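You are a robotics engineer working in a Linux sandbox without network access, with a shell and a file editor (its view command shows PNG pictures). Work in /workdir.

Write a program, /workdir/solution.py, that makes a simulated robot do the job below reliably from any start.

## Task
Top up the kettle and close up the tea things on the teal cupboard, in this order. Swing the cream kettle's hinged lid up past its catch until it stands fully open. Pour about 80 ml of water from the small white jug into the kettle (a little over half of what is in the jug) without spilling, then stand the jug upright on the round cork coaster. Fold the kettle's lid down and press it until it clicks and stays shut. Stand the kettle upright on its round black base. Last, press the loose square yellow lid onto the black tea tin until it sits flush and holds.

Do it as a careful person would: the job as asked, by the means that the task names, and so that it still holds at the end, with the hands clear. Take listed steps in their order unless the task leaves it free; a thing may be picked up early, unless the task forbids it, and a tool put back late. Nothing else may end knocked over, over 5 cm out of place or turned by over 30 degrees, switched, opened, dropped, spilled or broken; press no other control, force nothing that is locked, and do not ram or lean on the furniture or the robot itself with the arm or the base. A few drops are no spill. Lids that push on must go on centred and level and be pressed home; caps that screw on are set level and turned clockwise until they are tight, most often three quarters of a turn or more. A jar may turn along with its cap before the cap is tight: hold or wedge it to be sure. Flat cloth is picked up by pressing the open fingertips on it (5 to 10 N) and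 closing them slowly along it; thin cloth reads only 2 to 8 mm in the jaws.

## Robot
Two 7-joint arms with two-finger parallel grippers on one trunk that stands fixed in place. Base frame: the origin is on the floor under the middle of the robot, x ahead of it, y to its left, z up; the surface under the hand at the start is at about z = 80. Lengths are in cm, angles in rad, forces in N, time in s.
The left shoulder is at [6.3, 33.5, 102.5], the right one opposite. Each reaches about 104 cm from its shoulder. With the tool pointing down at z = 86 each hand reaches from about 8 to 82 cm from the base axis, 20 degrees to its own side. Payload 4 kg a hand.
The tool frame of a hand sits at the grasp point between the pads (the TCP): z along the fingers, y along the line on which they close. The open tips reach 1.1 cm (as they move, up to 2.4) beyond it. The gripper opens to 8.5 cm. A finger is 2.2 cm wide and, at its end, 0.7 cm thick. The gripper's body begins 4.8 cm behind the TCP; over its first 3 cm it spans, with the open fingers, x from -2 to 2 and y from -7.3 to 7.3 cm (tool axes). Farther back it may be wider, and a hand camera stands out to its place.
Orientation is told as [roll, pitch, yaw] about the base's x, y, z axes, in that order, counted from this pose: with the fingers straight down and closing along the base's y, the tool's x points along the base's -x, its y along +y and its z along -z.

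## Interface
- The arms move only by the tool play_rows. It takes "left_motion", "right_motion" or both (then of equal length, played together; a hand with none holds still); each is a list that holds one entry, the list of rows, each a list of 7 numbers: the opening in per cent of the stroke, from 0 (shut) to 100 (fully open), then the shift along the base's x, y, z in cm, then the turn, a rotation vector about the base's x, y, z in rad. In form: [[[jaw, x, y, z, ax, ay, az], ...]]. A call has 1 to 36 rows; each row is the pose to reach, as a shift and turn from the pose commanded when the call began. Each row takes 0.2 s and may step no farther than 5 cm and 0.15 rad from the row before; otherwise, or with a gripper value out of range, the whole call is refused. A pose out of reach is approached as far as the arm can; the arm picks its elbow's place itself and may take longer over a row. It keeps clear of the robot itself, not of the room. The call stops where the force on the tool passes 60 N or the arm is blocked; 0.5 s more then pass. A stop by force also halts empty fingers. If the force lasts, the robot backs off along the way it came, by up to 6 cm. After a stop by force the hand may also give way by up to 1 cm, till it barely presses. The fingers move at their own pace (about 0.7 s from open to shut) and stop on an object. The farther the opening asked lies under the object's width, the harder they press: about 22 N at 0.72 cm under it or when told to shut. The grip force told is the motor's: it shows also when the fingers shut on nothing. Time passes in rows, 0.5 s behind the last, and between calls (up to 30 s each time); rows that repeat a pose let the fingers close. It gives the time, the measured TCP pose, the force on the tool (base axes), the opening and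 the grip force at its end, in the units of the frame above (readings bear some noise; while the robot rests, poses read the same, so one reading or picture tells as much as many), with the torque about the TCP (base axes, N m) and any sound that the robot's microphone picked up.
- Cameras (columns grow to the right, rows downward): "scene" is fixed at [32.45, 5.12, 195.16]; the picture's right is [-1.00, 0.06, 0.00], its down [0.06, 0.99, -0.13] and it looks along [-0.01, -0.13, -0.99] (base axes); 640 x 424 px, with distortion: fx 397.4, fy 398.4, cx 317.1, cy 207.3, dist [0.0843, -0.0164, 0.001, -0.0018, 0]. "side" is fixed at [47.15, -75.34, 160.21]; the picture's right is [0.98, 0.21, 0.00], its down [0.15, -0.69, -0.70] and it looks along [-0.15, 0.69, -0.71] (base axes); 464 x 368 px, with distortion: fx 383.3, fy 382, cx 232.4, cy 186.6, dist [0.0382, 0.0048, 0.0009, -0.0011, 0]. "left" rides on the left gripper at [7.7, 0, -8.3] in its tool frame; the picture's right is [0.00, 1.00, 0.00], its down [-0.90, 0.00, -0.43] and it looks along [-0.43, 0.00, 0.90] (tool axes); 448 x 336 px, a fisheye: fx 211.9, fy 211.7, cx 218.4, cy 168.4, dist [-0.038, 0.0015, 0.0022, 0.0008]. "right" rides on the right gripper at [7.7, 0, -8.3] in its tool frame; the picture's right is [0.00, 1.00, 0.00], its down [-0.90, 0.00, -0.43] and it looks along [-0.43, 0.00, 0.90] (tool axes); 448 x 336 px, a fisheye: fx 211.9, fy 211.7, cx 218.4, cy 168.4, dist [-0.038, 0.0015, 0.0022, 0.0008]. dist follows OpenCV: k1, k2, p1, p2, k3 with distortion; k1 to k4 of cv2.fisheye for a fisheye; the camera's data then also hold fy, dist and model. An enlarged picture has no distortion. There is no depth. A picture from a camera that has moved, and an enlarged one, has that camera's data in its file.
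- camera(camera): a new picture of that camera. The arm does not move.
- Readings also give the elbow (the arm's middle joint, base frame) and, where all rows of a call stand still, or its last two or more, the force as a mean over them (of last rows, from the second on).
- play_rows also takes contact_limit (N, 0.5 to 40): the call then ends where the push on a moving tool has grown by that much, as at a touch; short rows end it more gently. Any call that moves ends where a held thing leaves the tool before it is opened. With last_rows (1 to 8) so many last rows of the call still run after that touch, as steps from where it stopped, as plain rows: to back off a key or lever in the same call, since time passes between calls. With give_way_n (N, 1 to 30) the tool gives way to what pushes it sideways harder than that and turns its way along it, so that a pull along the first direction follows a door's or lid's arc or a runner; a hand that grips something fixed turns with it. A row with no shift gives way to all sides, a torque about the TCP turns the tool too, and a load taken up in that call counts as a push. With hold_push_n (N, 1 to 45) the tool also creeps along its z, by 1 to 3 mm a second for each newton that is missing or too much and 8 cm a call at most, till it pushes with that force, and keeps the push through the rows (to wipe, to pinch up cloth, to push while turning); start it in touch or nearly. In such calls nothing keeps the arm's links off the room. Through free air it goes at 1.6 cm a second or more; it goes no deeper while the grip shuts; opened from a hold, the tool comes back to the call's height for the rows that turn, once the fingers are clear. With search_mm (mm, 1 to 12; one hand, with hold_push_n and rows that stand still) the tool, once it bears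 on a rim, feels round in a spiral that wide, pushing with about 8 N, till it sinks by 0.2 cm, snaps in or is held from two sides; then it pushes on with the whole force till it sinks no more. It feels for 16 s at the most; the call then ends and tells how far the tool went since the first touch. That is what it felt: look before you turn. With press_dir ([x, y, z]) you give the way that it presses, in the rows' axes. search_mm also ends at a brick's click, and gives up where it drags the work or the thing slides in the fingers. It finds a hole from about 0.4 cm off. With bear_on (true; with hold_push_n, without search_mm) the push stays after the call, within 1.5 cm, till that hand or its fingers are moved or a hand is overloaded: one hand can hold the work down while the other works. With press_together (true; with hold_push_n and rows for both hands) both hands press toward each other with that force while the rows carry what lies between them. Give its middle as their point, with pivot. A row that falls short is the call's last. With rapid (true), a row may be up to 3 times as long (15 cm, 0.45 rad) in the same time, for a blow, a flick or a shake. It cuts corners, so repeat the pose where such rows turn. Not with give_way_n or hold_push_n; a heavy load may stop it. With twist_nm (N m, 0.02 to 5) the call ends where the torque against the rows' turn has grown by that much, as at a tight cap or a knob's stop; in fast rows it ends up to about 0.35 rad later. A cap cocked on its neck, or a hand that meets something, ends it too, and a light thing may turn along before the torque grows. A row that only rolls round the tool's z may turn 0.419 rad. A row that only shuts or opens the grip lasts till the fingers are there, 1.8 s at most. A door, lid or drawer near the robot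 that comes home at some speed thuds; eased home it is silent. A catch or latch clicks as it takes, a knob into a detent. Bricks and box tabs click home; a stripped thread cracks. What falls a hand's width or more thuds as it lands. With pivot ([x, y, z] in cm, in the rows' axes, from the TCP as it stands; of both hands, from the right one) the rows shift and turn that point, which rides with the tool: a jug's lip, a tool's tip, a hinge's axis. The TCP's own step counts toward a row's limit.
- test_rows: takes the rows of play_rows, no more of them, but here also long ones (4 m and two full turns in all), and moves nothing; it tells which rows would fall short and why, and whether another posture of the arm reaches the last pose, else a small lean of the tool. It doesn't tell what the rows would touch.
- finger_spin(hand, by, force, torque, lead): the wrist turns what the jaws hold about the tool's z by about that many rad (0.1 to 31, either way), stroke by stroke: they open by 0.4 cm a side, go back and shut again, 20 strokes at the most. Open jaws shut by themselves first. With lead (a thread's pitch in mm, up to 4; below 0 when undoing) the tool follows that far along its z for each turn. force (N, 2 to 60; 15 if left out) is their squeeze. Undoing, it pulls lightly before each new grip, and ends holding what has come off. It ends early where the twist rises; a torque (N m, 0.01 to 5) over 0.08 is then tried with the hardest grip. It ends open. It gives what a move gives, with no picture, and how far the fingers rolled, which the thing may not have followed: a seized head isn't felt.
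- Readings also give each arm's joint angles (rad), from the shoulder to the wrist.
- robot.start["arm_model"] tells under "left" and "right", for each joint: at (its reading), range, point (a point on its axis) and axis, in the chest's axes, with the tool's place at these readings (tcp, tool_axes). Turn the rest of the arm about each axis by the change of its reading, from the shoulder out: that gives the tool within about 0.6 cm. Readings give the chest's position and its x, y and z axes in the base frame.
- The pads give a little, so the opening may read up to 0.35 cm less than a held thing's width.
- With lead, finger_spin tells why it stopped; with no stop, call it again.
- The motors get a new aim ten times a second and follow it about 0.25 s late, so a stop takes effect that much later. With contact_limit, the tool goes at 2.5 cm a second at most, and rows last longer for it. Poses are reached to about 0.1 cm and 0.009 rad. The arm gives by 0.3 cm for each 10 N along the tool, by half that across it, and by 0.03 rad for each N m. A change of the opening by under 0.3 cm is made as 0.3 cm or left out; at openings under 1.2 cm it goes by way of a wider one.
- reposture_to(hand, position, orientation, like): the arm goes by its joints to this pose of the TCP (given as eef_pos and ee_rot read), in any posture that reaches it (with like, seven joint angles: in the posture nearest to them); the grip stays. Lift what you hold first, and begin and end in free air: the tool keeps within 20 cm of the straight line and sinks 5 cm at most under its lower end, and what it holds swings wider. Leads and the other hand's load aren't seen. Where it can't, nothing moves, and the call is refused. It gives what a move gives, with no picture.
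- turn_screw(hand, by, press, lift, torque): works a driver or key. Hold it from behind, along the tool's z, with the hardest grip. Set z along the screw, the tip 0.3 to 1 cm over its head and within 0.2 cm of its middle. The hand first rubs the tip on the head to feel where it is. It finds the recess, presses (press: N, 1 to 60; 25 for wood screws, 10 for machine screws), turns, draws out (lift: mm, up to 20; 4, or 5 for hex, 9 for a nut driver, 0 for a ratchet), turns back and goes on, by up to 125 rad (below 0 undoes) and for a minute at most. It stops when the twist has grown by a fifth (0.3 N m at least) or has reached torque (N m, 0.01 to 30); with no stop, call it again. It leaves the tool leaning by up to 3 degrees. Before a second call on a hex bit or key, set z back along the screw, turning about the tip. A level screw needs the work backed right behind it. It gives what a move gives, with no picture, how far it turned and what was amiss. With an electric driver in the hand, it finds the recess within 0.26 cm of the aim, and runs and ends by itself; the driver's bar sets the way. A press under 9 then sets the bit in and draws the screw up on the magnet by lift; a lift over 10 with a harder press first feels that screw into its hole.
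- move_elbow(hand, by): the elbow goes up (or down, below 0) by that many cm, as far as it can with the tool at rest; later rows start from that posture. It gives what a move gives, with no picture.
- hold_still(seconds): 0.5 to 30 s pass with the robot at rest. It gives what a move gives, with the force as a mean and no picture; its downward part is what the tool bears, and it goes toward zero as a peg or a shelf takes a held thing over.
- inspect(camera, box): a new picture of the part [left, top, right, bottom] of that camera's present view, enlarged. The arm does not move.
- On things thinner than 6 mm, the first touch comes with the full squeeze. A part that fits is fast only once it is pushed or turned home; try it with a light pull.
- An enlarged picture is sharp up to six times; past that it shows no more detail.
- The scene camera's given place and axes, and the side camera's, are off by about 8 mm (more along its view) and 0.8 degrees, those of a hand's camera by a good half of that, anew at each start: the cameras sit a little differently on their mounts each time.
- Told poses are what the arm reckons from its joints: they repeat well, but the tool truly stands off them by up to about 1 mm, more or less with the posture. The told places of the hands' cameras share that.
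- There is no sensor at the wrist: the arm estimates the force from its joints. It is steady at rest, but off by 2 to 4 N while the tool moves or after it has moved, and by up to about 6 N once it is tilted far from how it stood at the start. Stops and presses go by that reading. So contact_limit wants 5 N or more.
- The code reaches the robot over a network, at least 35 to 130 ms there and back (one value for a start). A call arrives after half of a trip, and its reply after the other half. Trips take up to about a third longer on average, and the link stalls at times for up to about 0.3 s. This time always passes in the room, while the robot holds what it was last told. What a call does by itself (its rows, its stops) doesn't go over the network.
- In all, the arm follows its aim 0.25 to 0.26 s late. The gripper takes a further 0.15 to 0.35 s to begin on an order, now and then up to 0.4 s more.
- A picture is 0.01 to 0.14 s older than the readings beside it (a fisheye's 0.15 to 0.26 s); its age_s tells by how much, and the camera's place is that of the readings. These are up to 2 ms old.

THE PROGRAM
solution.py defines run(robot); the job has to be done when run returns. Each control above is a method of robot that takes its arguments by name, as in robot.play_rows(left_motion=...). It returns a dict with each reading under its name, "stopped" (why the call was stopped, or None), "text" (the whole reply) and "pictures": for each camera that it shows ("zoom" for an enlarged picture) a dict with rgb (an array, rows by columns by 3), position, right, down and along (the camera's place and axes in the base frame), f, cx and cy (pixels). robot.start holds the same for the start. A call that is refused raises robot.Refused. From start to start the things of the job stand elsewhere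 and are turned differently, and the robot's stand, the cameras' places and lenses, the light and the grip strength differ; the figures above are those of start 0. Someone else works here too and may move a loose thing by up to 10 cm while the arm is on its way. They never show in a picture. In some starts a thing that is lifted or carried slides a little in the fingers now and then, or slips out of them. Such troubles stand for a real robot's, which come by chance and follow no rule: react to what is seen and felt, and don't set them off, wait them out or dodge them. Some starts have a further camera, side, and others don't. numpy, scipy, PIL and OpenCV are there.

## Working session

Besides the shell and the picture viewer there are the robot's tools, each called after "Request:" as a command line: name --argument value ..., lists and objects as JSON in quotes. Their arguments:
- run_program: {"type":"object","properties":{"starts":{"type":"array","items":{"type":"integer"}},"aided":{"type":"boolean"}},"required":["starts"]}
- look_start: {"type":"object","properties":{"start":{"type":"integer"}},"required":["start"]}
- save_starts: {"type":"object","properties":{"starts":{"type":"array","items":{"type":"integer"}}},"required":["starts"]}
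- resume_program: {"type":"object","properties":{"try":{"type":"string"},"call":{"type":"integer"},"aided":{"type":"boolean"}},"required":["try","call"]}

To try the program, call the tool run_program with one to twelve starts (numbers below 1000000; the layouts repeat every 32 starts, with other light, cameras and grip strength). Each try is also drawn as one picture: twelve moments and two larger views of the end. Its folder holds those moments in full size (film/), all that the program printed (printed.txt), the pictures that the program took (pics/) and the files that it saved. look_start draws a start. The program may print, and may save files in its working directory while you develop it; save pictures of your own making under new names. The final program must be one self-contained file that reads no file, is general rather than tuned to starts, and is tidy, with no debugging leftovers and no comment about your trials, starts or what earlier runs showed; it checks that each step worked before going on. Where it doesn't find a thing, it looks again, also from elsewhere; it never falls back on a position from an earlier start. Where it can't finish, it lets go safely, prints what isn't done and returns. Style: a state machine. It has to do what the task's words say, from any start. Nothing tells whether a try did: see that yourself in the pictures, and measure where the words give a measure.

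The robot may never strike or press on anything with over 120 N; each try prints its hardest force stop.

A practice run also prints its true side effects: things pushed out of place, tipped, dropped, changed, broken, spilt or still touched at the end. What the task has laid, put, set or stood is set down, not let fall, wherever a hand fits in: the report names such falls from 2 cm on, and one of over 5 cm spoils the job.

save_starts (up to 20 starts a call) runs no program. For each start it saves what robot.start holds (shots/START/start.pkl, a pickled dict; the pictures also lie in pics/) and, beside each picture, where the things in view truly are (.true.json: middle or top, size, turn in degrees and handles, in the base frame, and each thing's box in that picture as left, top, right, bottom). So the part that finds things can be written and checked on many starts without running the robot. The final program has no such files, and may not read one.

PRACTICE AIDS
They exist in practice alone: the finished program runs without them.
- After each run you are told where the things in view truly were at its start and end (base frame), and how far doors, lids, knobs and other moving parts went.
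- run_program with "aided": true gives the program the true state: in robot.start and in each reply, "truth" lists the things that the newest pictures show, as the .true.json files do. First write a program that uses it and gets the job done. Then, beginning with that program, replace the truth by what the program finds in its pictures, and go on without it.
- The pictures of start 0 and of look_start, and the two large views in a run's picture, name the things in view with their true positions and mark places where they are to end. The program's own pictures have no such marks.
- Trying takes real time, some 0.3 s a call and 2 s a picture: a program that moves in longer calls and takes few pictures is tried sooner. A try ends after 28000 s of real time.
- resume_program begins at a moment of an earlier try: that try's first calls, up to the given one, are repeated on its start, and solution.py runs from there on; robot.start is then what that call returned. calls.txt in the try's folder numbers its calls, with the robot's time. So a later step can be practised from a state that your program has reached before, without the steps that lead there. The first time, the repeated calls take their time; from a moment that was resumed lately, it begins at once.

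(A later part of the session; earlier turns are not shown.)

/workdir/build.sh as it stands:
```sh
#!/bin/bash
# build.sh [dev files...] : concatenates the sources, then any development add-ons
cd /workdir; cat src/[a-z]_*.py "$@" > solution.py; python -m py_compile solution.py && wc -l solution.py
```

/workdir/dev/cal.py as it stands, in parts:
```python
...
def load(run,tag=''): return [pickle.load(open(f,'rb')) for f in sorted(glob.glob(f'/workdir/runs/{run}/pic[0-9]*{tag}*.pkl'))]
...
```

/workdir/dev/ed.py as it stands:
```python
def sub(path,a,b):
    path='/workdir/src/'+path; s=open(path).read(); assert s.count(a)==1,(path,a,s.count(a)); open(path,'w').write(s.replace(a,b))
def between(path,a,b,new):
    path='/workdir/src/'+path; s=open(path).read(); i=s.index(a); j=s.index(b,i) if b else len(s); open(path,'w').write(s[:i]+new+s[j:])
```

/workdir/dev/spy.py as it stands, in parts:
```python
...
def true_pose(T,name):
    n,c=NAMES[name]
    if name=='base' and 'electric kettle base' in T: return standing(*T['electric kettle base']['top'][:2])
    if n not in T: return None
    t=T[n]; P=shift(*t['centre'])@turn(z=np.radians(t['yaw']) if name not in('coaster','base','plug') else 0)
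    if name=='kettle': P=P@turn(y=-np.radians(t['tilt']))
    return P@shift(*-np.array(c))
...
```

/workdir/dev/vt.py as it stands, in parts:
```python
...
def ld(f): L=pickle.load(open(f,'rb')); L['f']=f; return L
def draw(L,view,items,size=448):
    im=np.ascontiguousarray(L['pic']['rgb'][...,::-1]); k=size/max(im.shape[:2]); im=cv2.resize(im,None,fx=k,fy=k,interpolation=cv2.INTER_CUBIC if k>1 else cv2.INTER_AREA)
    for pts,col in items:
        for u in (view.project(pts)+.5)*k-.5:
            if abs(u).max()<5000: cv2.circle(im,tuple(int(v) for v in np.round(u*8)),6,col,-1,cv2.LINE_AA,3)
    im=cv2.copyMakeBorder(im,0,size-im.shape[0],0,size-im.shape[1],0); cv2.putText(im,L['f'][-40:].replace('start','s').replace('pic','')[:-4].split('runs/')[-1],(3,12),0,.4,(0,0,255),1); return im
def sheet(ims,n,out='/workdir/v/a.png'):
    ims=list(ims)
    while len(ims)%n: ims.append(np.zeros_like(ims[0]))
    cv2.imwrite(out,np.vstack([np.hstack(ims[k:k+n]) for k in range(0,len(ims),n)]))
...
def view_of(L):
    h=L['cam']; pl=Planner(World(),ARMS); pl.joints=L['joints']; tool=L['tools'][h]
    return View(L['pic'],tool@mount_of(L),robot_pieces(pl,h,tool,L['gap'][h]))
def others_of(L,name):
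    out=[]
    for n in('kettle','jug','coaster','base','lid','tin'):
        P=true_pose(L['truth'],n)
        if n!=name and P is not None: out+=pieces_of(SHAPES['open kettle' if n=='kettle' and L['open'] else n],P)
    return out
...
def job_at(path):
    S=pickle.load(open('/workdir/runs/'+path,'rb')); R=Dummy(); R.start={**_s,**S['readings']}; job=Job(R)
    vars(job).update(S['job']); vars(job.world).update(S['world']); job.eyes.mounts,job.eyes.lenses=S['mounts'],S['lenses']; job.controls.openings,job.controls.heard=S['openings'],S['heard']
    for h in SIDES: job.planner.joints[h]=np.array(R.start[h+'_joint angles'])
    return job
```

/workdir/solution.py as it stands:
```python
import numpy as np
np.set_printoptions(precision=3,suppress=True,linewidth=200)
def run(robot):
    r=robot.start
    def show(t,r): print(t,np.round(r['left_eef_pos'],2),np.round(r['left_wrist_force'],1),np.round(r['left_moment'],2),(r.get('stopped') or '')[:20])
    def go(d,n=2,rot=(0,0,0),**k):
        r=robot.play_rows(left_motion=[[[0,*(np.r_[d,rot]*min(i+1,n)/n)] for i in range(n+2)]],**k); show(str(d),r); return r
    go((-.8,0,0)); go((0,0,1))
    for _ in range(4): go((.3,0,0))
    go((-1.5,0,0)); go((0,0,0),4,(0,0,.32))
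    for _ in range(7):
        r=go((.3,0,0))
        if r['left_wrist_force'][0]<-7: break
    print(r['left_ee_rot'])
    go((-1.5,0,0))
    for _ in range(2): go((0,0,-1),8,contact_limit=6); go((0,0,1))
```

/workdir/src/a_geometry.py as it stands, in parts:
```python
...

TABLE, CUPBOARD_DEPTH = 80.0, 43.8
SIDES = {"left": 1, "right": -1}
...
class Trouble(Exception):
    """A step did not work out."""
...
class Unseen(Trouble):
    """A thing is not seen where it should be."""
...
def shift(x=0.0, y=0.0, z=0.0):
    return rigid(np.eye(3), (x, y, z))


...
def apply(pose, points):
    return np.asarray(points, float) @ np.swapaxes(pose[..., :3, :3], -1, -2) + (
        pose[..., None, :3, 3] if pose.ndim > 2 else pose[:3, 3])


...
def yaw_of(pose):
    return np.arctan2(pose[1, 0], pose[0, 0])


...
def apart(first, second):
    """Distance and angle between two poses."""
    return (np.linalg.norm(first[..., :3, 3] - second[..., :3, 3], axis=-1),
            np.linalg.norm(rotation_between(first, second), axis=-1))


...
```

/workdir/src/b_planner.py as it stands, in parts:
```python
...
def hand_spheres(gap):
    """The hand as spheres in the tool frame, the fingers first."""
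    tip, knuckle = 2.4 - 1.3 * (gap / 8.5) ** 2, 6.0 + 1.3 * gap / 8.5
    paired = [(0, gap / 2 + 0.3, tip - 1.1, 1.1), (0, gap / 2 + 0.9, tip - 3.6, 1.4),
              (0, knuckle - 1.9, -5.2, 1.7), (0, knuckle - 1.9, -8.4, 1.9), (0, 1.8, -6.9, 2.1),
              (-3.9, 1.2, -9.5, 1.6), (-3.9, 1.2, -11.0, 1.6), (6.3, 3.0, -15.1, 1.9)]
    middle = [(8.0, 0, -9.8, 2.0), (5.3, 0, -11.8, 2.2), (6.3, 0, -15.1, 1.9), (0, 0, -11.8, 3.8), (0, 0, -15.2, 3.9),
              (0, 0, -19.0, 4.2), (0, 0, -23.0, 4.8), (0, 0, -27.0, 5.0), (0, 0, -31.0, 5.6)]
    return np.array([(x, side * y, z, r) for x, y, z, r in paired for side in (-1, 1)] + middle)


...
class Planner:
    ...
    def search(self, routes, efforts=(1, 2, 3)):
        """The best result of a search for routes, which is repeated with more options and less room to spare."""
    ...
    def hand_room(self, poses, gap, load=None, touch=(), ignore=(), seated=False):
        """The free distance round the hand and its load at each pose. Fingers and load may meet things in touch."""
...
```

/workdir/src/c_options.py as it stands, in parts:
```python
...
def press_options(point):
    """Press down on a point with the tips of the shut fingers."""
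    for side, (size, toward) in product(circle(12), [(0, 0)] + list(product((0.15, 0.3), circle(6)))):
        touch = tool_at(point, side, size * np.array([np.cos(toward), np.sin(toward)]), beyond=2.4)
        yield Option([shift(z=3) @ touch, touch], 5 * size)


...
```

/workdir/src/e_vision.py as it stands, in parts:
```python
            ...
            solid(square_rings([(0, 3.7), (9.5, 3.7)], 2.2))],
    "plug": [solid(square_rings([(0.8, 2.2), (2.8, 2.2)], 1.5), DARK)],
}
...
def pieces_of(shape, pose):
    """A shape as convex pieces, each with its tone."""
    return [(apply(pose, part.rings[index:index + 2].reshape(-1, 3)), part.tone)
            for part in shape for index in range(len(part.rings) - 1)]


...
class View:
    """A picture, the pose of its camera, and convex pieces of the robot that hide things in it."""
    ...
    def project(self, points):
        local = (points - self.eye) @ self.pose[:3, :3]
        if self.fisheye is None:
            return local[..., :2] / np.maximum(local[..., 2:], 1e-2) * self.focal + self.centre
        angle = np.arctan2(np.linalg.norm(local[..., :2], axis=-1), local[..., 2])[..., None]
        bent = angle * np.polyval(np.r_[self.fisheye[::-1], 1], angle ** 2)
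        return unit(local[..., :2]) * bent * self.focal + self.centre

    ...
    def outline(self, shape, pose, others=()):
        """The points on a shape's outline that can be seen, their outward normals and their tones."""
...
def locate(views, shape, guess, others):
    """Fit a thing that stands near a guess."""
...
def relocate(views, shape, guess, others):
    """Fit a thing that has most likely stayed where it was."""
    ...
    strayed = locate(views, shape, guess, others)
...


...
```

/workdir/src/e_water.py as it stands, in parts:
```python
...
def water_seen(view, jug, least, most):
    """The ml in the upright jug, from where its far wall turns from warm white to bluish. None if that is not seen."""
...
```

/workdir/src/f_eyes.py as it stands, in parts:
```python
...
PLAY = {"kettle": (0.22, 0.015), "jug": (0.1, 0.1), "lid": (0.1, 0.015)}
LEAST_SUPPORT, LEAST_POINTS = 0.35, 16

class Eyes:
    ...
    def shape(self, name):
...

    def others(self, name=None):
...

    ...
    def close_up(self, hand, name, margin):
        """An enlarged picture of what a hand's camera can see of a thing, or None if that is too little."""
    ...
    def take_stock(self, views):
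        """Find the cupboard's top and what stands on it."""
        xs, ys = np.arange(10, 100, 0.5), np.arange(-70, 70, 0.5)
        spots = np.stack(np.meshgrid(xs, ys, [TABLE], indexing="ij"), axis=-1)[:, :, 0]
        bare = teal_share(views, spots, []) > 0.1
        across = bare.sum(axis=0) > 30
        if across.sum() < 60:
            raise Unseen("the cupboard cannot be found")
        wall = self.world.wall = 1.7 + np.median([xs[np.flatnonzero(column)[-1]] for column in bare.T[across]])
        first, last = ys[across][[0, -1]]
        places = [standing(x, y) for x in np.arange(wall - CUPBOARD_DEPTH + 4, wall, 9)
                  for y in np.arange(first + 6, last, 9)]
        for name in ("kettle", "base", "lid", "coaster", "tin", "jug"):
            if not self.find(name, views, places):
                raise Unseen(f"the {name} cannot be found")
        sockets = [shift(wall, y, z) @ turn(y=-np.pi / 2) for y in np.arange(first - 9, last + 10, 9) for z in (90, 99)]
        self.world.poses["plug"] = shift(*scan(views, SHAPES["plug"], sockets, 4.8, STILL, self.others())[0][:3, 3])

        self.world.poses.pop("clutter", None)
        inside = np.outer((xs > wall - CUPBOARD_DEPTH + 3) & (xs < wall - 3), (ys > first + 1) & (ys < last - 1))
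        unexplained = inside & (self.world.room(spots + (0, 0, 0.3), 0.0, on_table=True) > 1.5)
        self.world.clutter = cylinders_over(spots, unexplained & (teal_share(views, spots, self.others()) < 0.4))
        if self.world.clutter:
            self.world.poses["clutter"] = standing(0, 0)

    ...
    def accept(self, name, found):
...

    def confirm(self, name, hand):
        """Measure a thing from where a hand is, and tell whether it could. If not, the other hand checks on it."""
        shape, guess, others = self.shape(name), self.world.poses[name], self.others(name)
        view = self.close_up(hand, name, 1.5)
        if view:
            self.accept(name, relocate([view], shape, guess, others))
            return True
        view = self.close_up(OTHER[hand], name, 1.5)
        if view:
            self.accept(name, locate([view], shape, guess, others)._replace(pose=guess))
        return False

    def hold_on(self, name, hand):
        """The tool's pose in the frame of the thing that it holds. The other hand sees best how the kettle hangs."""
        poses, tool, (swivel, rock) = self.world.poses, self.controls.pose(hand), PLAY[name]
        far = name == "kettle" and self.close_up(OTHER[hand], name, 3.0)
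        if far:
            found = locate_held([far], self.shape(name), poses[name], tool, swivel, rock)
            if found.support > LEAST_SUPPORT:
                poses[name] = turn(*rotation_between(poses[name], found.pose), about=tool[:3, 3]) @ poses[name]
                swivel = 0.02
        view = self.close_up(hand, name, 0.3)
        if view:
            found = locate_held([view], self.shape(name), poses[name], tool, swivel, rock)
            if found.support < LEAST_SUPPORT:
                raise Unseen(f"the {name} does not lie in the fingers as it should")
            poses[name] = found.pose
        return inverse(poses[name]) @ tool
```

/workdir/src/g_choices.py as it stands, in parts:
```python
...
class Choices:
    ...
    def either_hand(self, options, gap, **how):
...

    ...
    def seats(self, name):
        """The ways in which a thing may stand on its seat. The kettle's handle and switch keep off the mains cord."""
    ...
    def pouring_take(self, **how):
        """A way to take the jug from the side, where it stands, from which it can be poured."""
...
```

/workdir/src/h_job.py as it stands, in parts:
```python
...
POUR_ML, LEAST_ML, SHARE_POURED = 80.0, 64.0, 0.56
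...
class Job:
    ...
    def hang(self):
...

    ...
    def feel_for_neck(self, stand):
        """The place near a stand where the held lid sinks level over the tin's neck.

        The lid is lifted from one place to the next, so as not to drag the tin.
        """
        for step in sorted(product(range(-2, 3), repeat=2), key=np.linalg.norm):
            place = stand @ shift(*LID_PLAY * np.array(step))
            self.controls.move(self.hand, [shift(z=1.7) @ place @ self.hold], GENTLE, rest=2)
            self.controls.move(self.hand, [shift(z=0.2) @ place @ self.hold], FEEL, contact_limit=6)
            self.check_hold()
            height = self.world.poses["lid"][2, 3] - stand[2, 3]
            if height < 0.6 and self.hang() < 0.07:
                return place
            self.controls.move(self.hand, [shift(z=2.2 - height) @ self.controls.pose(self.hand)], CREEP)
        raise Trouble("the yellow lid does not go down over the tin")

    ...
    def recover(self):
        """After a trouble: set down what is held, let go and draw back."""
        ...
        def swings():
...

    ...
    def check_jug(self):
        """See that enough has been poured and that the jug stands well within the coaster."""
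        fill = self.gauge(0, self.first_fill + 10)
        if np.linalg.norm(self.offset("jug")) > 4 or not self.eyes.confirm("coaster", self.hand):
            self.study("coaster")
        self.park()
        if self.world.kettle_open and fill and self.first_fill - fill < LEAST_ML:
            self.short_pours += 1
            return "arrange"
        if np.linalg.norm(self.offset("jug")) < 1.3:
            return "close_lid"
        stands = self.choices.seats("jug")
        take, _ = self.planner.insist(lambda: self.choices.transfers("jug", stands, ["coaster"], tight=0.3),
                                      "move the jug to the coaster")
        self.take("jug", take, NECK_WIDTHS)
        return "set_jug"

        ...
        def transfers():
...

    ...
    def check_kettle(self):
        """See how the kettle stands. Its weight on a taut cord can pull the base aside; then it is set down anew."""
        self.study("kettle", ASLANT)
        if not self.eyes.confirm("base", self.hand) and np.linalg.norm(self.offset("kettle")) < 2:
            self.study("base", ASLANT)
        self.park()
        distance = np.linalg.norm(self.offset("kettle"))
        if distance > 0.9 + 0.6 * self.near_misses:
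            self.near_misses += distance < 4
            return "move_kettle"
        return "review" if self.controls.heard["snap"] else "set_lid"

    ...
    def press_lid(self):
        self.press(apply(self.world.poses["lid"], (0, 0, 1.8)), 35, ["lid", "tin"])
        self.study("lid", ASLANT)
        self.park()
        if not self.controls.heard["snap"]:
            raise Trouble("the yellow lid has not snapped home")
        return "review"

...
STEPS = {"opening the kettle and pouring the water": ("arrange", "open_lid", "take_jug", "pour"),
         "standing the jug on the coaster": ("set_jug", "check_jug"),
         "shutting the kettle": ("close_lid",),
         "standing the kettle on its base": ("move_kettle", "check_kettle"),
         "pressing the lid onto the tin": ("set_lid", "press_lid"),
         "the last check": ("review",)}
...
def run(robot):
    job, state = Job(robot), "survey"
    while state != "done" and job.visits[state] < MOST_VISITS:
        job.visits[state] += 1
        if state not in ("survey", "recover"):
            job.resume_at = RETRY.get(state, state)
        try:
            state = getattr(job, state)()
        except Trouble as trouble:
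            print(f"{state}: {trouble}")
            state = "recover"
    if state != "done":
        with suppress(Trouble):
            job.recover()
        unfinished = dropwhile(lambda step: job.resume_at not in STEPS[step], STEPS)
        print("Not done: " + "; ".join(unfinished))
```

```bash
cd /workdir; cat > /tmp/e3.py <<'E'
exec(open('/workdir/dev/ed.py').read())
sub('f_eyes.py','wall = self.world.wall = 1.7 + np','wall = self.world.wall = 1.45 + np')
sub('a_geometry.py','80.0, 43.8','80.0, 43.55')
sub('e_vision.py','[(0.8, 2.2), (2.8, 2.2)]','[(0.55, 2.2), (2.55, 2.2)]')
sub('b_planner.py','''              (0, knuckle - 1.9, -5.2, 1.7), (0, knuckle - 1.9, -8.4, 1.9), (0, 1.8, -6.9, 2.1),
''','''              (0, knuckle - 1.9, -5.2, 1.7), (0, knuckle - 1.9, -8.4, 1.9), (0, 1.8, -6.9, 2.1),
              (-1.0, knuckle - 1.0, -6.5, 1.0), (1.0, knuckle - 1.0, -6.5, 1.0),
''')
sub('h_job.py','''            if height < 0.6 and self.hang() < 0.07:
''','''            if height + 3.9 * self.hang() < 0.95:
''')
sub('h_job.py','''        """The place near a stand where the held lid sinks level over the tin's neck.
''','''        """The place near a stand where the held lid sinks over the tin's neck with its highest edge too.
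''')
E
python /tmp/e3.py; cat > dev/regress.py <<'E'
exec(open('/workdir/dev/vt.py').read())
want=sys.argv[1].split(','); seen=set()
for d in sorted(glob.glob('runs/03[5689]_*')+glob.glob('runs/04[02]_*'))[::-1]:
    lay=int(d.split('start')[1])%32
    for f in sorted(glob.glob(d+'/state*.pkl')):
        st=pickle.load(open(f,'rb'))['state']
        if st not in want or (lay,st) in seen: continue
        job=job_at(f[5:]); P,C,W=job.planner,job.choices,job.world; W.wall-=.25
        if st=='set_lid' and d.startswith('runs/040'): continue
        seen.add((lay,st))
        for h in SIDES: P.joints[h]=np.array(HOME_POSTURE)
        t=time.time(); out='NONE'
        for e in (1,2,3):
            if st=='set_lid':
                r=P.search(lambda:C.transfers('lid',C.seats('lid'),['tin'],tight=.2),[e])
                if r: out='e%d cost %.1f %s room %.2f tin %.1f y%.0f'%(e,r[0].cost+r[1].cost,r[0].hand[0],P.hand_room(np.array(r[1].poses),8.5,None,['tin'],['lid']).min(),W.wall-W.poses['tin'][0,3],np.degrees(yaw_of(W.poses['tin']))%90)
            if st=='press_lid':
                r=P.search(lambda:C.either_hand(press_options(apply(W.poses['lid'],(0,0,1.8))),0,touch=['lid','tin'],tight=.2),[e])
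                if r: out='e%d cost %.1f'%(e,r.cost)
            if st=='take_jug':
                r=P.search(lambda:C.pouring_take(tight=.4),[e])
                if r: out='e%d cost %.1f'%(e,r.cost)
            if st=='close_lid':
                r=P.search(lambda:C.swings(False,tight=.3),[e])
                if r: out='e%d cost %.1f'%(e,r.cost)
            if st=='move_kettle':
                r=P.search(lambda:C.transfers('kettle',C.seats('kettle'),['base'],tight=.3),[e])
                if r: out='e%d cost %.1f'%(e,r[0].cost+r[1].cost)
            if r: break
        print(lay,st,out,flush=True)
E
(python dev/regress.py set_lid,press_lid > /tmp/r1.txt &  python dev/regress.py take_jug,close_lid,move_kettle > /tmp/r2.txt; wait); grep set_lid /tmp/r1.txt | sort -n; for s in press_lid take_jug close_lid move_kettle; do echo $s; cat /tmp/r[12].txt | grep $s | sort -n | awk '{printf $1":"$3"/"$5" "}'; echo; done
```

```text
0 set_lid e1 cost 3.9 l room 1.90 tin 5.7 y71
1 set_lid e1 cost 2.6 l room 2.55 tin 6.9 y56
3 set_lid e1 cost 0.7 l room 3.31 tin 13.2 y83
4 set_lid e1 cost 1.5 l room 1.79 tin 8.4 y53
5 set_lid e1 cost 3.3 l room 2.54 tin 6.4 y71
6 set_lid e1 cost 1.0 l room 3.86 tin 19.2 y15
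7 set_lid e2 cost 3.7 l room 1.33 tin 5.9 y42
8 set_lid e1 cost 0.8 l room 3.60 tin 9.3 y11
9 set_lid e1 cost 1.4 l room 2.79 tin 10.1 y72
10 set_lid e1 cost 0.7 l room 3.86 tin 20.1 y28
11 set_lid e1 cost 0.6 l room 3.86 tin 14.5 y56
13 set_lid e1 cost 1.7 l room 2.91 tin 6.6 y10
14 set_lid e1 cost 4.7 l room 0.94 tin 4.7 y75
15 set_lid e1 cost 1.1 l room 3.86 tin 9.7 y86
16 set_lid e1 cost 1.6 l room 3.91 tin 7.8 y85
17 set_lid e1 cost 0.7 l room 3.86 tin 11.1 y19
18 set_lid e1 cost 1.6 l room 3.91 tin 20.1 y90
19 set_lid e1 cost 0.7 l room 3.86 tin 11.4 y18
20 set_lid e1 cost 3.6 l room 2.35 tin 6.1 y79
21 set_lid e1 cost 2.6 l room 3.91 tin 7.8 y74
22 set_lid e1 cost 1.4 l room 2.09 tin 7.7 y7
23 set_lid e1 cost 0.7 l room 2.96 tin 12.9 y83
24 set_lid e1 cost 4.3 l room 1.71 tin 5.5 y70
25 set_lid e1 cost 4.0 l room 1.54 tin 5.4 y72
26 set_lid e1 cost 1.0 l room 2.68 tin 10.1 y7
27 set_lid e1 cost 0.7 l room 3.86 tin 9.9 y19
28 set_lid e1 cost 0.9 l room 3.86 tin 15.8 y67
29 set_lid e1 cost 2.8 l room 2.20 tin 7.8 y89
30 set_lid e1 cost 5.6 l room 3.82 tin 11.2 y77
31 set_lid e1 cost 1.7 l room 3.91 tin 19.2 y28
press_lid
0:e1/1.6 1:e1/1.1 2:e1/0.4 3:e1/0.3 4:e1/0.3 5:e1/1.2 6:e1/0.3 7:e1/1.4 8:e1/0.3 9:e1/1.0 10:e1/0.4 11:e1/0.3 13:e1/1.1 14:e1/2.0 15:e1/0.5 16:e1/1.0 17:e1/0.3 18:e1/0.2 19:e1/0.3 20:e1/1.3 21:e1/0.5 22:e1/0.7 23:e1/0.3 24:e1/1.8 25:e1/1.8 26:e1/0.4 27:e1/0.3 28:e1/0.3 29:e1/0.5 30:e1/0.3 31:e1/0.3 
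take_jug
0:e2/12.7 1:e2/10.6 2:e1/5.9 3:e1/6.9 4:e1/6.0 5:e1/6.1 6:e1/7.4 7:e1/5.0 8:e1/5.8 9:e2/8.8 10:e1/7.4 11:e1/6.9 13:e2/9.1 14:e1/5.4 15:e1/8.2 16:e1/6.3 17:e1/7.1 18:e1/11.1 19:e1/6.3 20:e1/7.9 21:e1/6.7 22:e1/5.5 23:e1/6.1 24:e1/6.8 25:e1/7.1 26:e1/7.2 27:e2/12.5 28:e1/8.9 29:e1/8.8 30:e1/5.9 31:e1/6.5 
close_lid
0:e1/1.3 1:e1/1.0 2:e1/1.3 3:e1/1.2 4:e1/1.2 5:e1/1.3 6:e1/1.0 7:e1/4.9 8:e1/1.4 9:e1/1.2 10:e1/1.6 11:e1/1.0 13:e1/1.0 14:e1/1.0 15:e1/1.2 16:e1/1.0 17:e1/1.8 18:e1/2.5 19:e1/1.3 20:e1/2.4 21:e1/2.7 22:e1/2.3 23:e1/1.1 24:e1/1.2 25:e1/2.7 26:e1/1.2 27:e1/1.4 28:e1/1.0 29:e1/0.9 30:e1/1.1 31:e1/2.0 
move_kettle
0:e1/4.9 1:e1/0.8 2:e1/4.4 3:e1/6.2 4:e1/3.7 5:e1/1.4 6:e1/2.4 7:e1/8.0 8:e1/2.4 9:e1/3.6 10:e1/6.1 11:e1/1.3 13:e1/1.5 14:e1/0.8 15:e1/1.0 16:e1/1.3 17:e1/4.1 18:e1/4.2 19:e1/1.3 20:e1/4.2 21:e1/9.1 22:e1/2.7 23:e1/1.6 24:e1/2.4 25:e1/5.0 26:e1/2.3 27:e1/3.3 28:e1/4.9 29:e1/1.3 30:e1/0.9 31:e1/5.5 
```

```bash
cd /workdir; cat > /tmp/t.py <<'E'
exec(open('/workdir/dev/vt.py').read())
ims=[]
for d in ['036_start111','036_start116','038_start122','038_start125','039_start104','042_start169']:
    fs=sorted(glob.glob(f'/workdir/runs/{d}/pic*study_jug.pkl'))
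    for f in (fs[0],fs[-1]):
        L=ld(f); v=view_of(L); P=true_pose(L['truth'],'jug'); w=water_seen(v,P,0,200)
        c=v.project(apply(P,(0,0,8.))); r=int(4.3*v.focal/np.linalg.norm(v.eye-apply(P,(0,0,8.))))
        im=cv2.getRectSubPix(np.ascontiguousarray(L['pic']['rgb'][...,::-1]),(2*r,2*r),tuple(map(float,c))); im=cv2.resize(im,(210,210))
        lab=cv2.cvtColor(im,cv2.COLOR_BGR2LAB).astype(float); lab[...,1:]=128+2.5*(lab[...,1:]-128); im=cv2.cvtColor(lab.clip(0,255).astype(np.uint8),cv2.COLOR_LAB2BGR)
        ims.append(cv2.putText(im,'%s %s'%(d[9:],w and round(w)),(3,15),0,.5,(0,0,255),1))
sheet(ims[::2]+ims[1::2],6)
E
python /tmp/t.py
```

```text
(no output)
```

View /workdir/v/a.png

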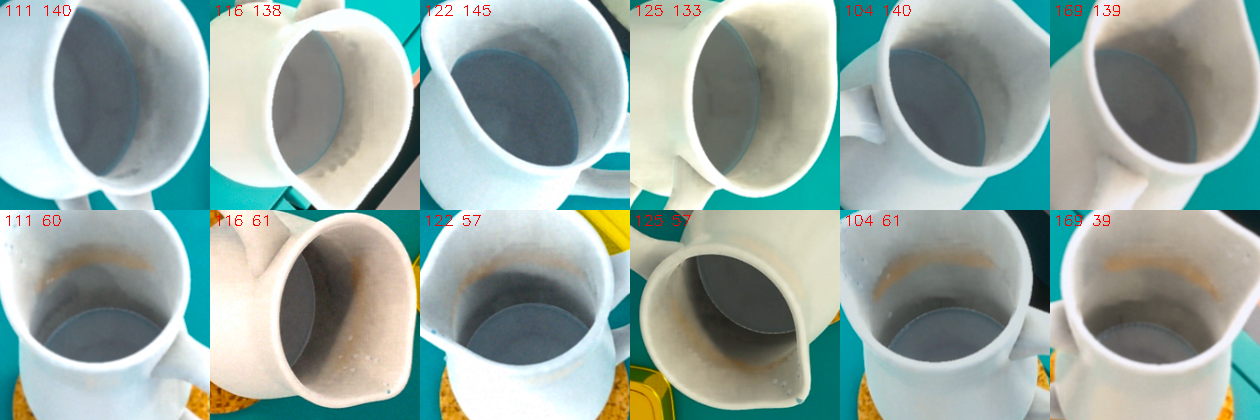

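```bash
cd /workdir; grep -hE "s0\.[0-4][0-9]/" runs/03[5689]_*/log.txt runs/042*/log.txt | grep -v held | cut -c1-120; grep -hE "(confirm|correction)_(base|coaster|tin)" runs/03[5689]_*/log.txt runs/042*/log.txt | grep -oE "(confirm|correction)_[a-z]+|s[01]\.[0-9]+/[0-9]+" | paste - - | sort -k2 | head -14 | tr '\n' ';'; cat > /tmp/t.py <<'E'
exec(open('/workdir/dev/vt.py').read())
ims=[]
for f,name,sh in (('040_start132/pic062_confirm_base.pkl','base','laden base'),('040_start132/pic084_correction_tin.pkl','tin','tin')):
    L=ld('runs/'+f); v=view_of(L); g=L['guess']; O=others_of(L,name)
    print(f,v.size,v.centre,v.focal,len(v.outline(SHAPES[sh],g,O)[0]),len(View(L['pic'],v.pose).outline(SHAPES[sh],g,O)[0]),len(View(L['pic'],v.pose).outline(SHAPES[sh],g)[0]))
    ims.append(draw(L,v,[(apply(g,View(L['pic'],v.pose).outline(SHAPES[sh],g)[0]),(0,0,255))]))
sheet(ims,2)
E
python /tmp/t.py
```

```text
   152 l study_lid (31.7 23.8 80.0 y139 t0) s0.48/52 err [-26.01  20.09  -3.2 ] y43 true tilt 90 !!
   157 l study_lid (31.7 23.8 80.0 y52 t0) s0.43/53 err [-25.98  20.11  -3.2 ] y-44 true tilt 90 !!
   162 l study_lid (31.4 23.8 80.0 y44 t0) s0.43/49 err [-26.27  20.06  -3.2 ] y38 true tilt 90 !!
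   167 l study_lid (31.7 23.8 80.0 y52 t0) s0.45/54 err [-25.95  20.12  -3.2 ] y-44 true tilt 90 !!
correction_base	s0.52/42;correction_base	s0.54/46;correction_base	s0.55/29;confirm_base	s0.56/24;correction_base	s0.59/29;correction_base	s0.60/29;confirm_base	s0.61/22;confirm_base	s0.61/30;correction_base	s0.62/33;correction_base	s0.63/49;confirm_base	s0.64/22;confirm_base	s0.64/25;confirm_base	s0.65/26;correction_base	s0.65/46;040_start132/pic062_confirm_base.pkl [448 448] [223.8 223.8] 104.5 24 24 50
040_start132/pic084_correction_tin.pkl [448 448] [967.1 410.2] 503.2 37 39 64
```

View /workdir/v/a.png

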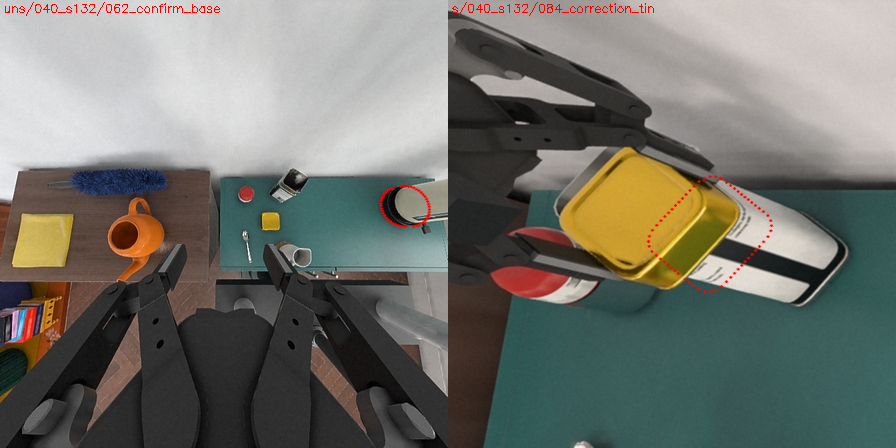

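```bash
cd /workdir; python - <<'E'
import glob,json,collections,pickle
C=collections.Counter()
for f in glob.glob('runs/03[5689]_*/pic*.pkl')+glob.glob('runs/04[02]_*/pic*.pkl'):
    if 'survey' in f or 'finger' in f: continue
    L=pickle.load(open(f,'rb'))
    if L['pic']['f']<300: C[L['tag'],int(L['pic']['f']//20*20)]+=1
print(sorted(C.items()))
E
```

```text
[(('confirm_base', 100), 4), (('confirm_base', 180), 1), (('confirm_base', 200), 2), (('correction_base', 100), 16), (('correction_base', 120), 1), (('correction_base', 140), 2), (('correction_base', 180), 4), (('correction_base', 200), 13), (('correction_base', 220), 2), (('correction_coaster', 200), 1), (('correction_coaster', 220), 1), (('correction_kettle', 100), 5), (('correction_kettle', 160), 14), (('correction_kettle', 180), 5), (('correction_kettle', 220), 5), (('correction_kettle', 240), 6), (('correction_kettle', 260), 26), (('correction_kettle', 280), 23), (('correction_tin', 200), 1), (('correction_tin', 220), 9), (('correction_tin', 240), 1), (('held_jug', 220), 22), (('held_jug', 240), 11), (('held_jug', 260), 48), (('held_jug', 280), 40), (('held_kettle', 100), 18), (('held_kettle', 120), 1), (('held_kettle', 160), 1), (('held_kettle', 180), 13), (('held_kettle', 200), 20), (('held_kettle', 220), 7), (('held_kettle', 240), 24), (('held_kettle', 260), 16), (('held_kettle', 280), 11)]
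```

```bash
cd /workdir; cat > /tmp/t.py <<'E'
exec(open('/workdir/dev/vt.py').read())
rng=np.random.default_rng(1); R=[]
for f in sorted(glob.glob('runs/0[34][02689]_*/pic*_co[nr]*_base.pkl')+glob.glob('runs/0[34][02689]_*/pic*_co[nr]*_tin.pkl')+glob.glob('runs/0[34][02689]_*/pic*_co[nr]*_coaster.pkl')):
    L=ld(f)
    if '038_start121' in f or L.get('guess') is None or 'poses' not in L: continue
    name=L['tag'].split('_')[1]; g=L['guess']; T=true_pose(L['truth'],name)
    if np.linalg.norm(L['tools'][L['cam']][:3,3]-(38,SIDES[L['cam']]*42,116))>2 or T is None or np.linalg.norm((T-g)[:2,3])>1: continue
    v=view_of(L); sh=SHAPES['laden base' if name=='base' and L['poses']['kettle'][2,3]>80.3 else name]
    O=[p for n,P in L['poses'].items() if n!=name and n in SIGHTS for p in pieces_of(SHAPES['open kettle' if n=='kettle' and L['open'] else n],P)]
    a=rng.uniform(0,6.3); g2=shift(5*np.cos(a),5*np.sin(a))@g
    r=[fn([v],sh,gg,O).support for gg in(g,g2) for fn in(locate,relocate)]; R.append(r)
    if min(r[:2])<.5 or (r[3]>.35)!=(r[2]>.35): print(f[5:-4],np.array(r))
R=np.array(R); print(len(R),(R>.35).mean(0))
E
python /tmp/t.py
```

```text
032_start74/pic044_correction_base [0.48 0.45 0.42 0.42]
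038_start123/pic055_correction_tin [0.97 0.97 0.43 0.32]
039_start104/pic041_correction_tin [1.   1.   0.41 0.26]
040_start132/pic062_confirm_base [0.   0.   0.13 0.1 ]
97 [0.99 0.99 0.57 0.55]
```

```bash
cd /workdir; cat > /tmp/t.py <<'E'
exec(open('/workdir/dev/vt.py').read())
rng=np.random.default_rng(1); R=[]
for f in sorted(glob.glob('runs/0[34][025689]_*/pic*_co[nr]*_*.pkl')):
    L=ld(f)
    if '038_start121' in f or '032' in f[:9] or L.get('guess') is None or 'poses' not in L: continue
    name=L['tag'].split('_')[1]; g=L['guess']; T=true_pose(L['truth'],name)
    if name not in('base','tin','coaster') and not(name=='kettle' and L['state']=='pour'): continue
    if np.linalg.norm(L['tools'][L['cam']][:3,3]-(38,SIDES[L['cam']]*42,116))>2 or T is None or np.linalg.norm((T-g)[:2,3])>1: continue
    v=view_of(L); sh=SHAPES['laden base' if name=='base' and L['poses']['kettle'][2,3]>80.3 else 'open kettle' if name=='kettle' else name]
    O=[p for n,P in L['poses'].items() if n!=name and n in SIGHTS for p in pieces_of(SHAPES['open kettle' if n=='kettle' and L['open'] else n],P)]
    a=rng.uniform(0,6.3); d=rng.uniform(2,6); g2=shift(d*np.cos(a),d*np.sin(a))@g
    r=[]
    for gg in(g,g2):
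        x=relocate([v],sh,gg,O); r+=[x.support,x.count,apart(x.pose,gg)[0]]
    R.append(r)
    if r[0]<.5 or r[2]>.6 or (r[3]>.35 and r[5]<1.5): print(f[5:-4],'%.1f'%d,np.array(r),len(v.outline(sh,g,O)[0]))
R=np.array(R); print(len(R))
E
python /tmp/t.py
```

```text
035_start100/pic033_correction_base 5.8 [ 0.75 28.    2.04  0.07 37.    0.02] 30
035_start100/pic036_confirm_base 3.7 [ 0.67 18.    1.38  0.53 19.    4.91] 24
035_start101/pic026_correction_coaster 2.1 [ 0.96 39.    0.8   0.96 39.    1.69] 39
035_start101/pic036_correction_base 4.2 [ 0.92 25.    2.99  0.92 24.    1.07] 32
035_start97/pic036_correction_base 2.2 [ 0.71 30.    1.83  0.71 30.    3.36] 30
036_start110/pic030_correction_base 4.0 [ 0.8  28.    2.03  0.8  28.    2.56] 31
036_start111/pic032_correction_base 5.0 [ 0.99 26.    2.45  0.34 29.    4.04] 30
036_start111/pic040_correction_tin 5.3 [ 1.   25.    0.25  0.57  3.    0.08] 26
036_start113/pic033_correction_base 5.2 [ 0.81 25.    0.9   0.81 25.    4.69] 26
036_start115/pic036_correction_base 3.9 [ 0.87 27.    2.34  0.9  26.    2.49] 31
036_start117/pic032_correction_base 3.1 [ 0.73 28.    2.33  0.76 28.    1.34] 32
038_start110/pic030_correction_base 5.7 [ 0.87 27.    2.16  0.85 27.    3.83] 31
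038_start119/pic033_correction_base 3.0 [ 0.87 24.    2.51  0.87 24.    1.58] 31
038_start120/pic044_correction_base 3.3 [ 0.69 26.    3.22  0.54 29.    4.07] 29
038_start122/pic042_correction_tin 3.7 [ 0.97 34.    0.12  0.75  4.    0.03] 36
038_start124/pic033_correction_base 4.5 [ 0.88 25.    2.59  0.85 26.    2.84] 31
038_start126/pic035_correction_base 2.3 [ 1.   24.    2.44  0.53 30.    2.95] 31
038_start127/pic033_correction_base 2.5 [ 0.78 25.    0.21  0.78 23.    1.25] 25
039_start104/pic033_correction_base 5.4 [ 0.68 24.    1.11  0.09 11.    0.01] 25
039_start104/pic041_correction_tin 3.5 [ 1.   27.    0.21  0.49 49.    0.13] 32
039_start112/pic032_correction_base 4.3 [ 0.74 23.    2.71  0.27 33.    3.18] 30
039_start121/pic033_correction_base 4.0 [ 0.82 28.    2.18  0.72 29.    4.08] 30
039_start121/pic036_confirm_base 2.5 [ 0.71 21.    0.62  0.62 21.    2.97] 24
039_start99/pic031_correction_base 5.1 [ 0.59 29.    0.63  0.08 27.    0.02] 29
040_start129/pic061_correction_base 3.6 [ 0.72 26.    2.18  0.09 35.    0.05] 29
040_start132/pic059_correction_base 3.2 [ 0.83 30.    2.49  0.79 29.    4.05] 30
040_start132/pic062_confirm_base 5.8 [ 0.   23.    0.04  0.03 38.    0.01] 24
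040_start132/pic093_correction_tin 6.0 [ 0.81 23.    0.65  0.35 14.    3.07] 29
040_start134/pic061_correction_base 4.0 [ 0.7  27.    1.89  0.61 26.    4.24] 28
042_start165/pic036_correction_base 5.6 [ 0.74 27.    2.15  0.05 35.    0.01] 31
95
```

```bash
cd /workdir; cat > /tmp/e4.py <<'E'
exec(open('/workdir/dev/ed.py').read())
between('f_eyes.py','    def confirm(self','    def hold_on(self','''    def remeasure(self, name, hand):
        """Measure a thing from where a hand is, and tell whether it is in view from there."""
        view = self.close_up(hand, name, 1.5)
        if view:
            self.accept(name, relocate([view], self.shape(name), self.world.poses[name], self.others(name)))
        return view is not None

    def confirm(self, name, hand):
        """Measure a thing from where a hand is. If it is hidden, the other hand checks from afar that it is there."""
        view = None if self.remeasure(name, hand) else self.close_up(OTHER[hand], name, 1.5)
        if view and locate([view], self.shape(name), self.world.poses[name], self.others(name)).support < FAR_SUPPORT:
            raise Unseen(f"the {name} is no longer where it was")

''')
sub('f_eyes.py','LEAST_SUPPORT, LEAST_POINTS = 0.35, 16','LEAST_SUPPORT, FAR_SUPPORT, LEAST_POINTS = 0.35, 0.28, 16')
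sub('h_job.py','not self.eyes.confirm("coaster", self.hand)','not self.eyes.remeasure("coaster", self.hand)')
sub('h_job.py','not self.eyes.confirm("base", self.hand)','not self.eyes.remeasure("base", self.hand)')
sub('h_job.py','''        if self.world.kettle_open and fill and self.first_fill - fill < LEAST_ML:
            self.short_pours += 1
            return "arrange"
''','''        if self.world.kettle_open and fill:
            print(f"Poured: {self.first_fill - fill:.0f} of {self.first_fill:.0f} ml")
            if self.first_fill - fill < LEAST_ML:
                self.short_pours += 1
                return "arrange"
''')
sub('h_job.py','''        if not self.controls.heard["snap"]:
            raise Trouble("the yellow lid has not snapped home")
''','''        if not self.controls.heard["snap"]:
            raise Trouble("the yellow lid has not snapped home")
''')
sub('h_job.py','''    if state != "done":
        with suppress(Trouble):
            job.recover()
        unfinished = dropwhile(lambda step: job.resume_at not in STEPS[step], STEPS)
        print("Not done: " + "; ".join(unfinished))''','''    if state == "done":
        print("Done: the kettle's lid clicked shut and the tin's lid snapped home")
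        return
    with suppress(Trouble):
        job.recover()
    unfinished = dropwhile(lambda step: job.resume_at not in STEPS[step], STEPS)
    print("Not done: " + "; ".join(unfinished))''')
E
python /tmp/e4.py; ./build.sh; awk 'length>120' solution.py; grep -n "confirm(\|remeasure(" solution.py; sed -n 40,110p solution.py
```

```text
1784 solution.py
1167:    def remeasure(self, name, hand):
1174:    def confirm(self, name, hand):
1176:        view = None if self.remeasure(name, hand) else self.close_up(OTHER[hand], name, 1.5)
1440:        self.eyes.confirm(name, self.hand)
1653:        if np.linalg.norm(self.offset("jug")) > 4 or not self.eyes.remeasure("coaster", self.hand):
1708:        if not self.eyes.remeasure("base", self.hand) and np.linalg.norm(self.offset("kettle")) < 2:
1733:        self.eyes.confirm("lid", self.hand)
1748:            self.eyes.confirm(name, "left" if self.world.poses[name][1, 3] > 0 else "right")
    pose[:3, :3], pose[:3, 3] = rotation, position
    return pose


def shift(x=0.0, y=0.0, z=0.0):
    return rigid(np.eye(3), (x, y, z))


def turn(x=0.0, y=0.0, z=0.0, about=(0.0, 0.0, 0.0)):
    """The turn by the rotation vector (x, y, z) about a point."""
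    rotation = Rotation.from_rotvec([x, y, z]).as_matrix()
    return rigid(rotation, np.asarray(about) - rotation @ about)


def standing(x, y, yaw=0.0, z=TABLE):
    return shift(x, y, z) @ turn(z=yaw)


def inverse(pose):
    return np.linalg.inv(pose)


def apply(pose, points):
    return np.asarray(points, float) @ np.swapaxes(pose[..., :3, :3], -1, -2) + (
        pose[..., None, :3, 3] if pose.ndim > 2 else pose[:3, 3])


def unit(vectors):
    return vectors / (np.linalg.norm(vectors, axis=-1, keepdims=True) + 1e-12)


def circle(count):
    return np.arange(count) * 2 * np.pi / count


def yaw_of(pose):
    return np.arctan2(pose[1, 0], pose[0, 0])


def tilt_of(pose):
    return np.arccos(np.clip(abs(pose[2, 2]), 0, 1))


def rotation_between(first, second):
    return Rotation.from_matrix(second[..., :3, :3] @ np.swapaxes(first[..., :3, :3], -1, -2)).as_rotvec()


def apart(first, second):
    """Distance and angle between two poses."""
    return (np.linalg.norm(first[..., :3, 3] - second[..., :3, 3], axis=-1),
            np.linalg.norm(rotation_between(first, second), axis=-1))


def blend(first, second, part):
    """The pose that lies that part of the way from the first to the second."""
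    return rigid(turn(*part * rotation_between(first, second))[:3, :3] @ first[:3, :3],
                 first[:3, 3] + part * (second[:3, 3] - first[:3, 3]))


def tool_at(point, camera_side, lean=(0.0, 0.0), beyond=0.0):
    """The tool with its camera toward an azimuth, its wrist tipped along x and y, and point beyond its TCP."""
    upright = turn(z=camera_side + np.pi) @ rigid(FINGERS_DOWN, 0)
    return shift(*point) @ turn(-lean[1], lean[0]) @ upright @ shift(z=-beyond)


def steps_along(poses, length, angle, eased=False):
    """The poses after the first on the way through all of them, at most a length and an angle apart."""
    poses = np.asarray(poses)
    turns = rotation_between(poses[:-1], poses[1:])
    moves = np.diff(poses[:, :3, 3], axis=0)
    spans = np.maximum(np.linalg.norm(moves, axis=1) / length, np.linalg.norm(turns, axis=1) / angle) + 1e-9
```

```bash
cd /workdir && ./build.sh && wc -l solution.py && python -c "import ast;ast.parse(open('solution.py').read())" && ls runs | tail -5 && diff <(cat keep_041.py) solution.py | wc -l
```

```text
1784 solution.py
1784 solution.py
042_start169
043_start165
044_start165
045_start165
046_start165
109
```

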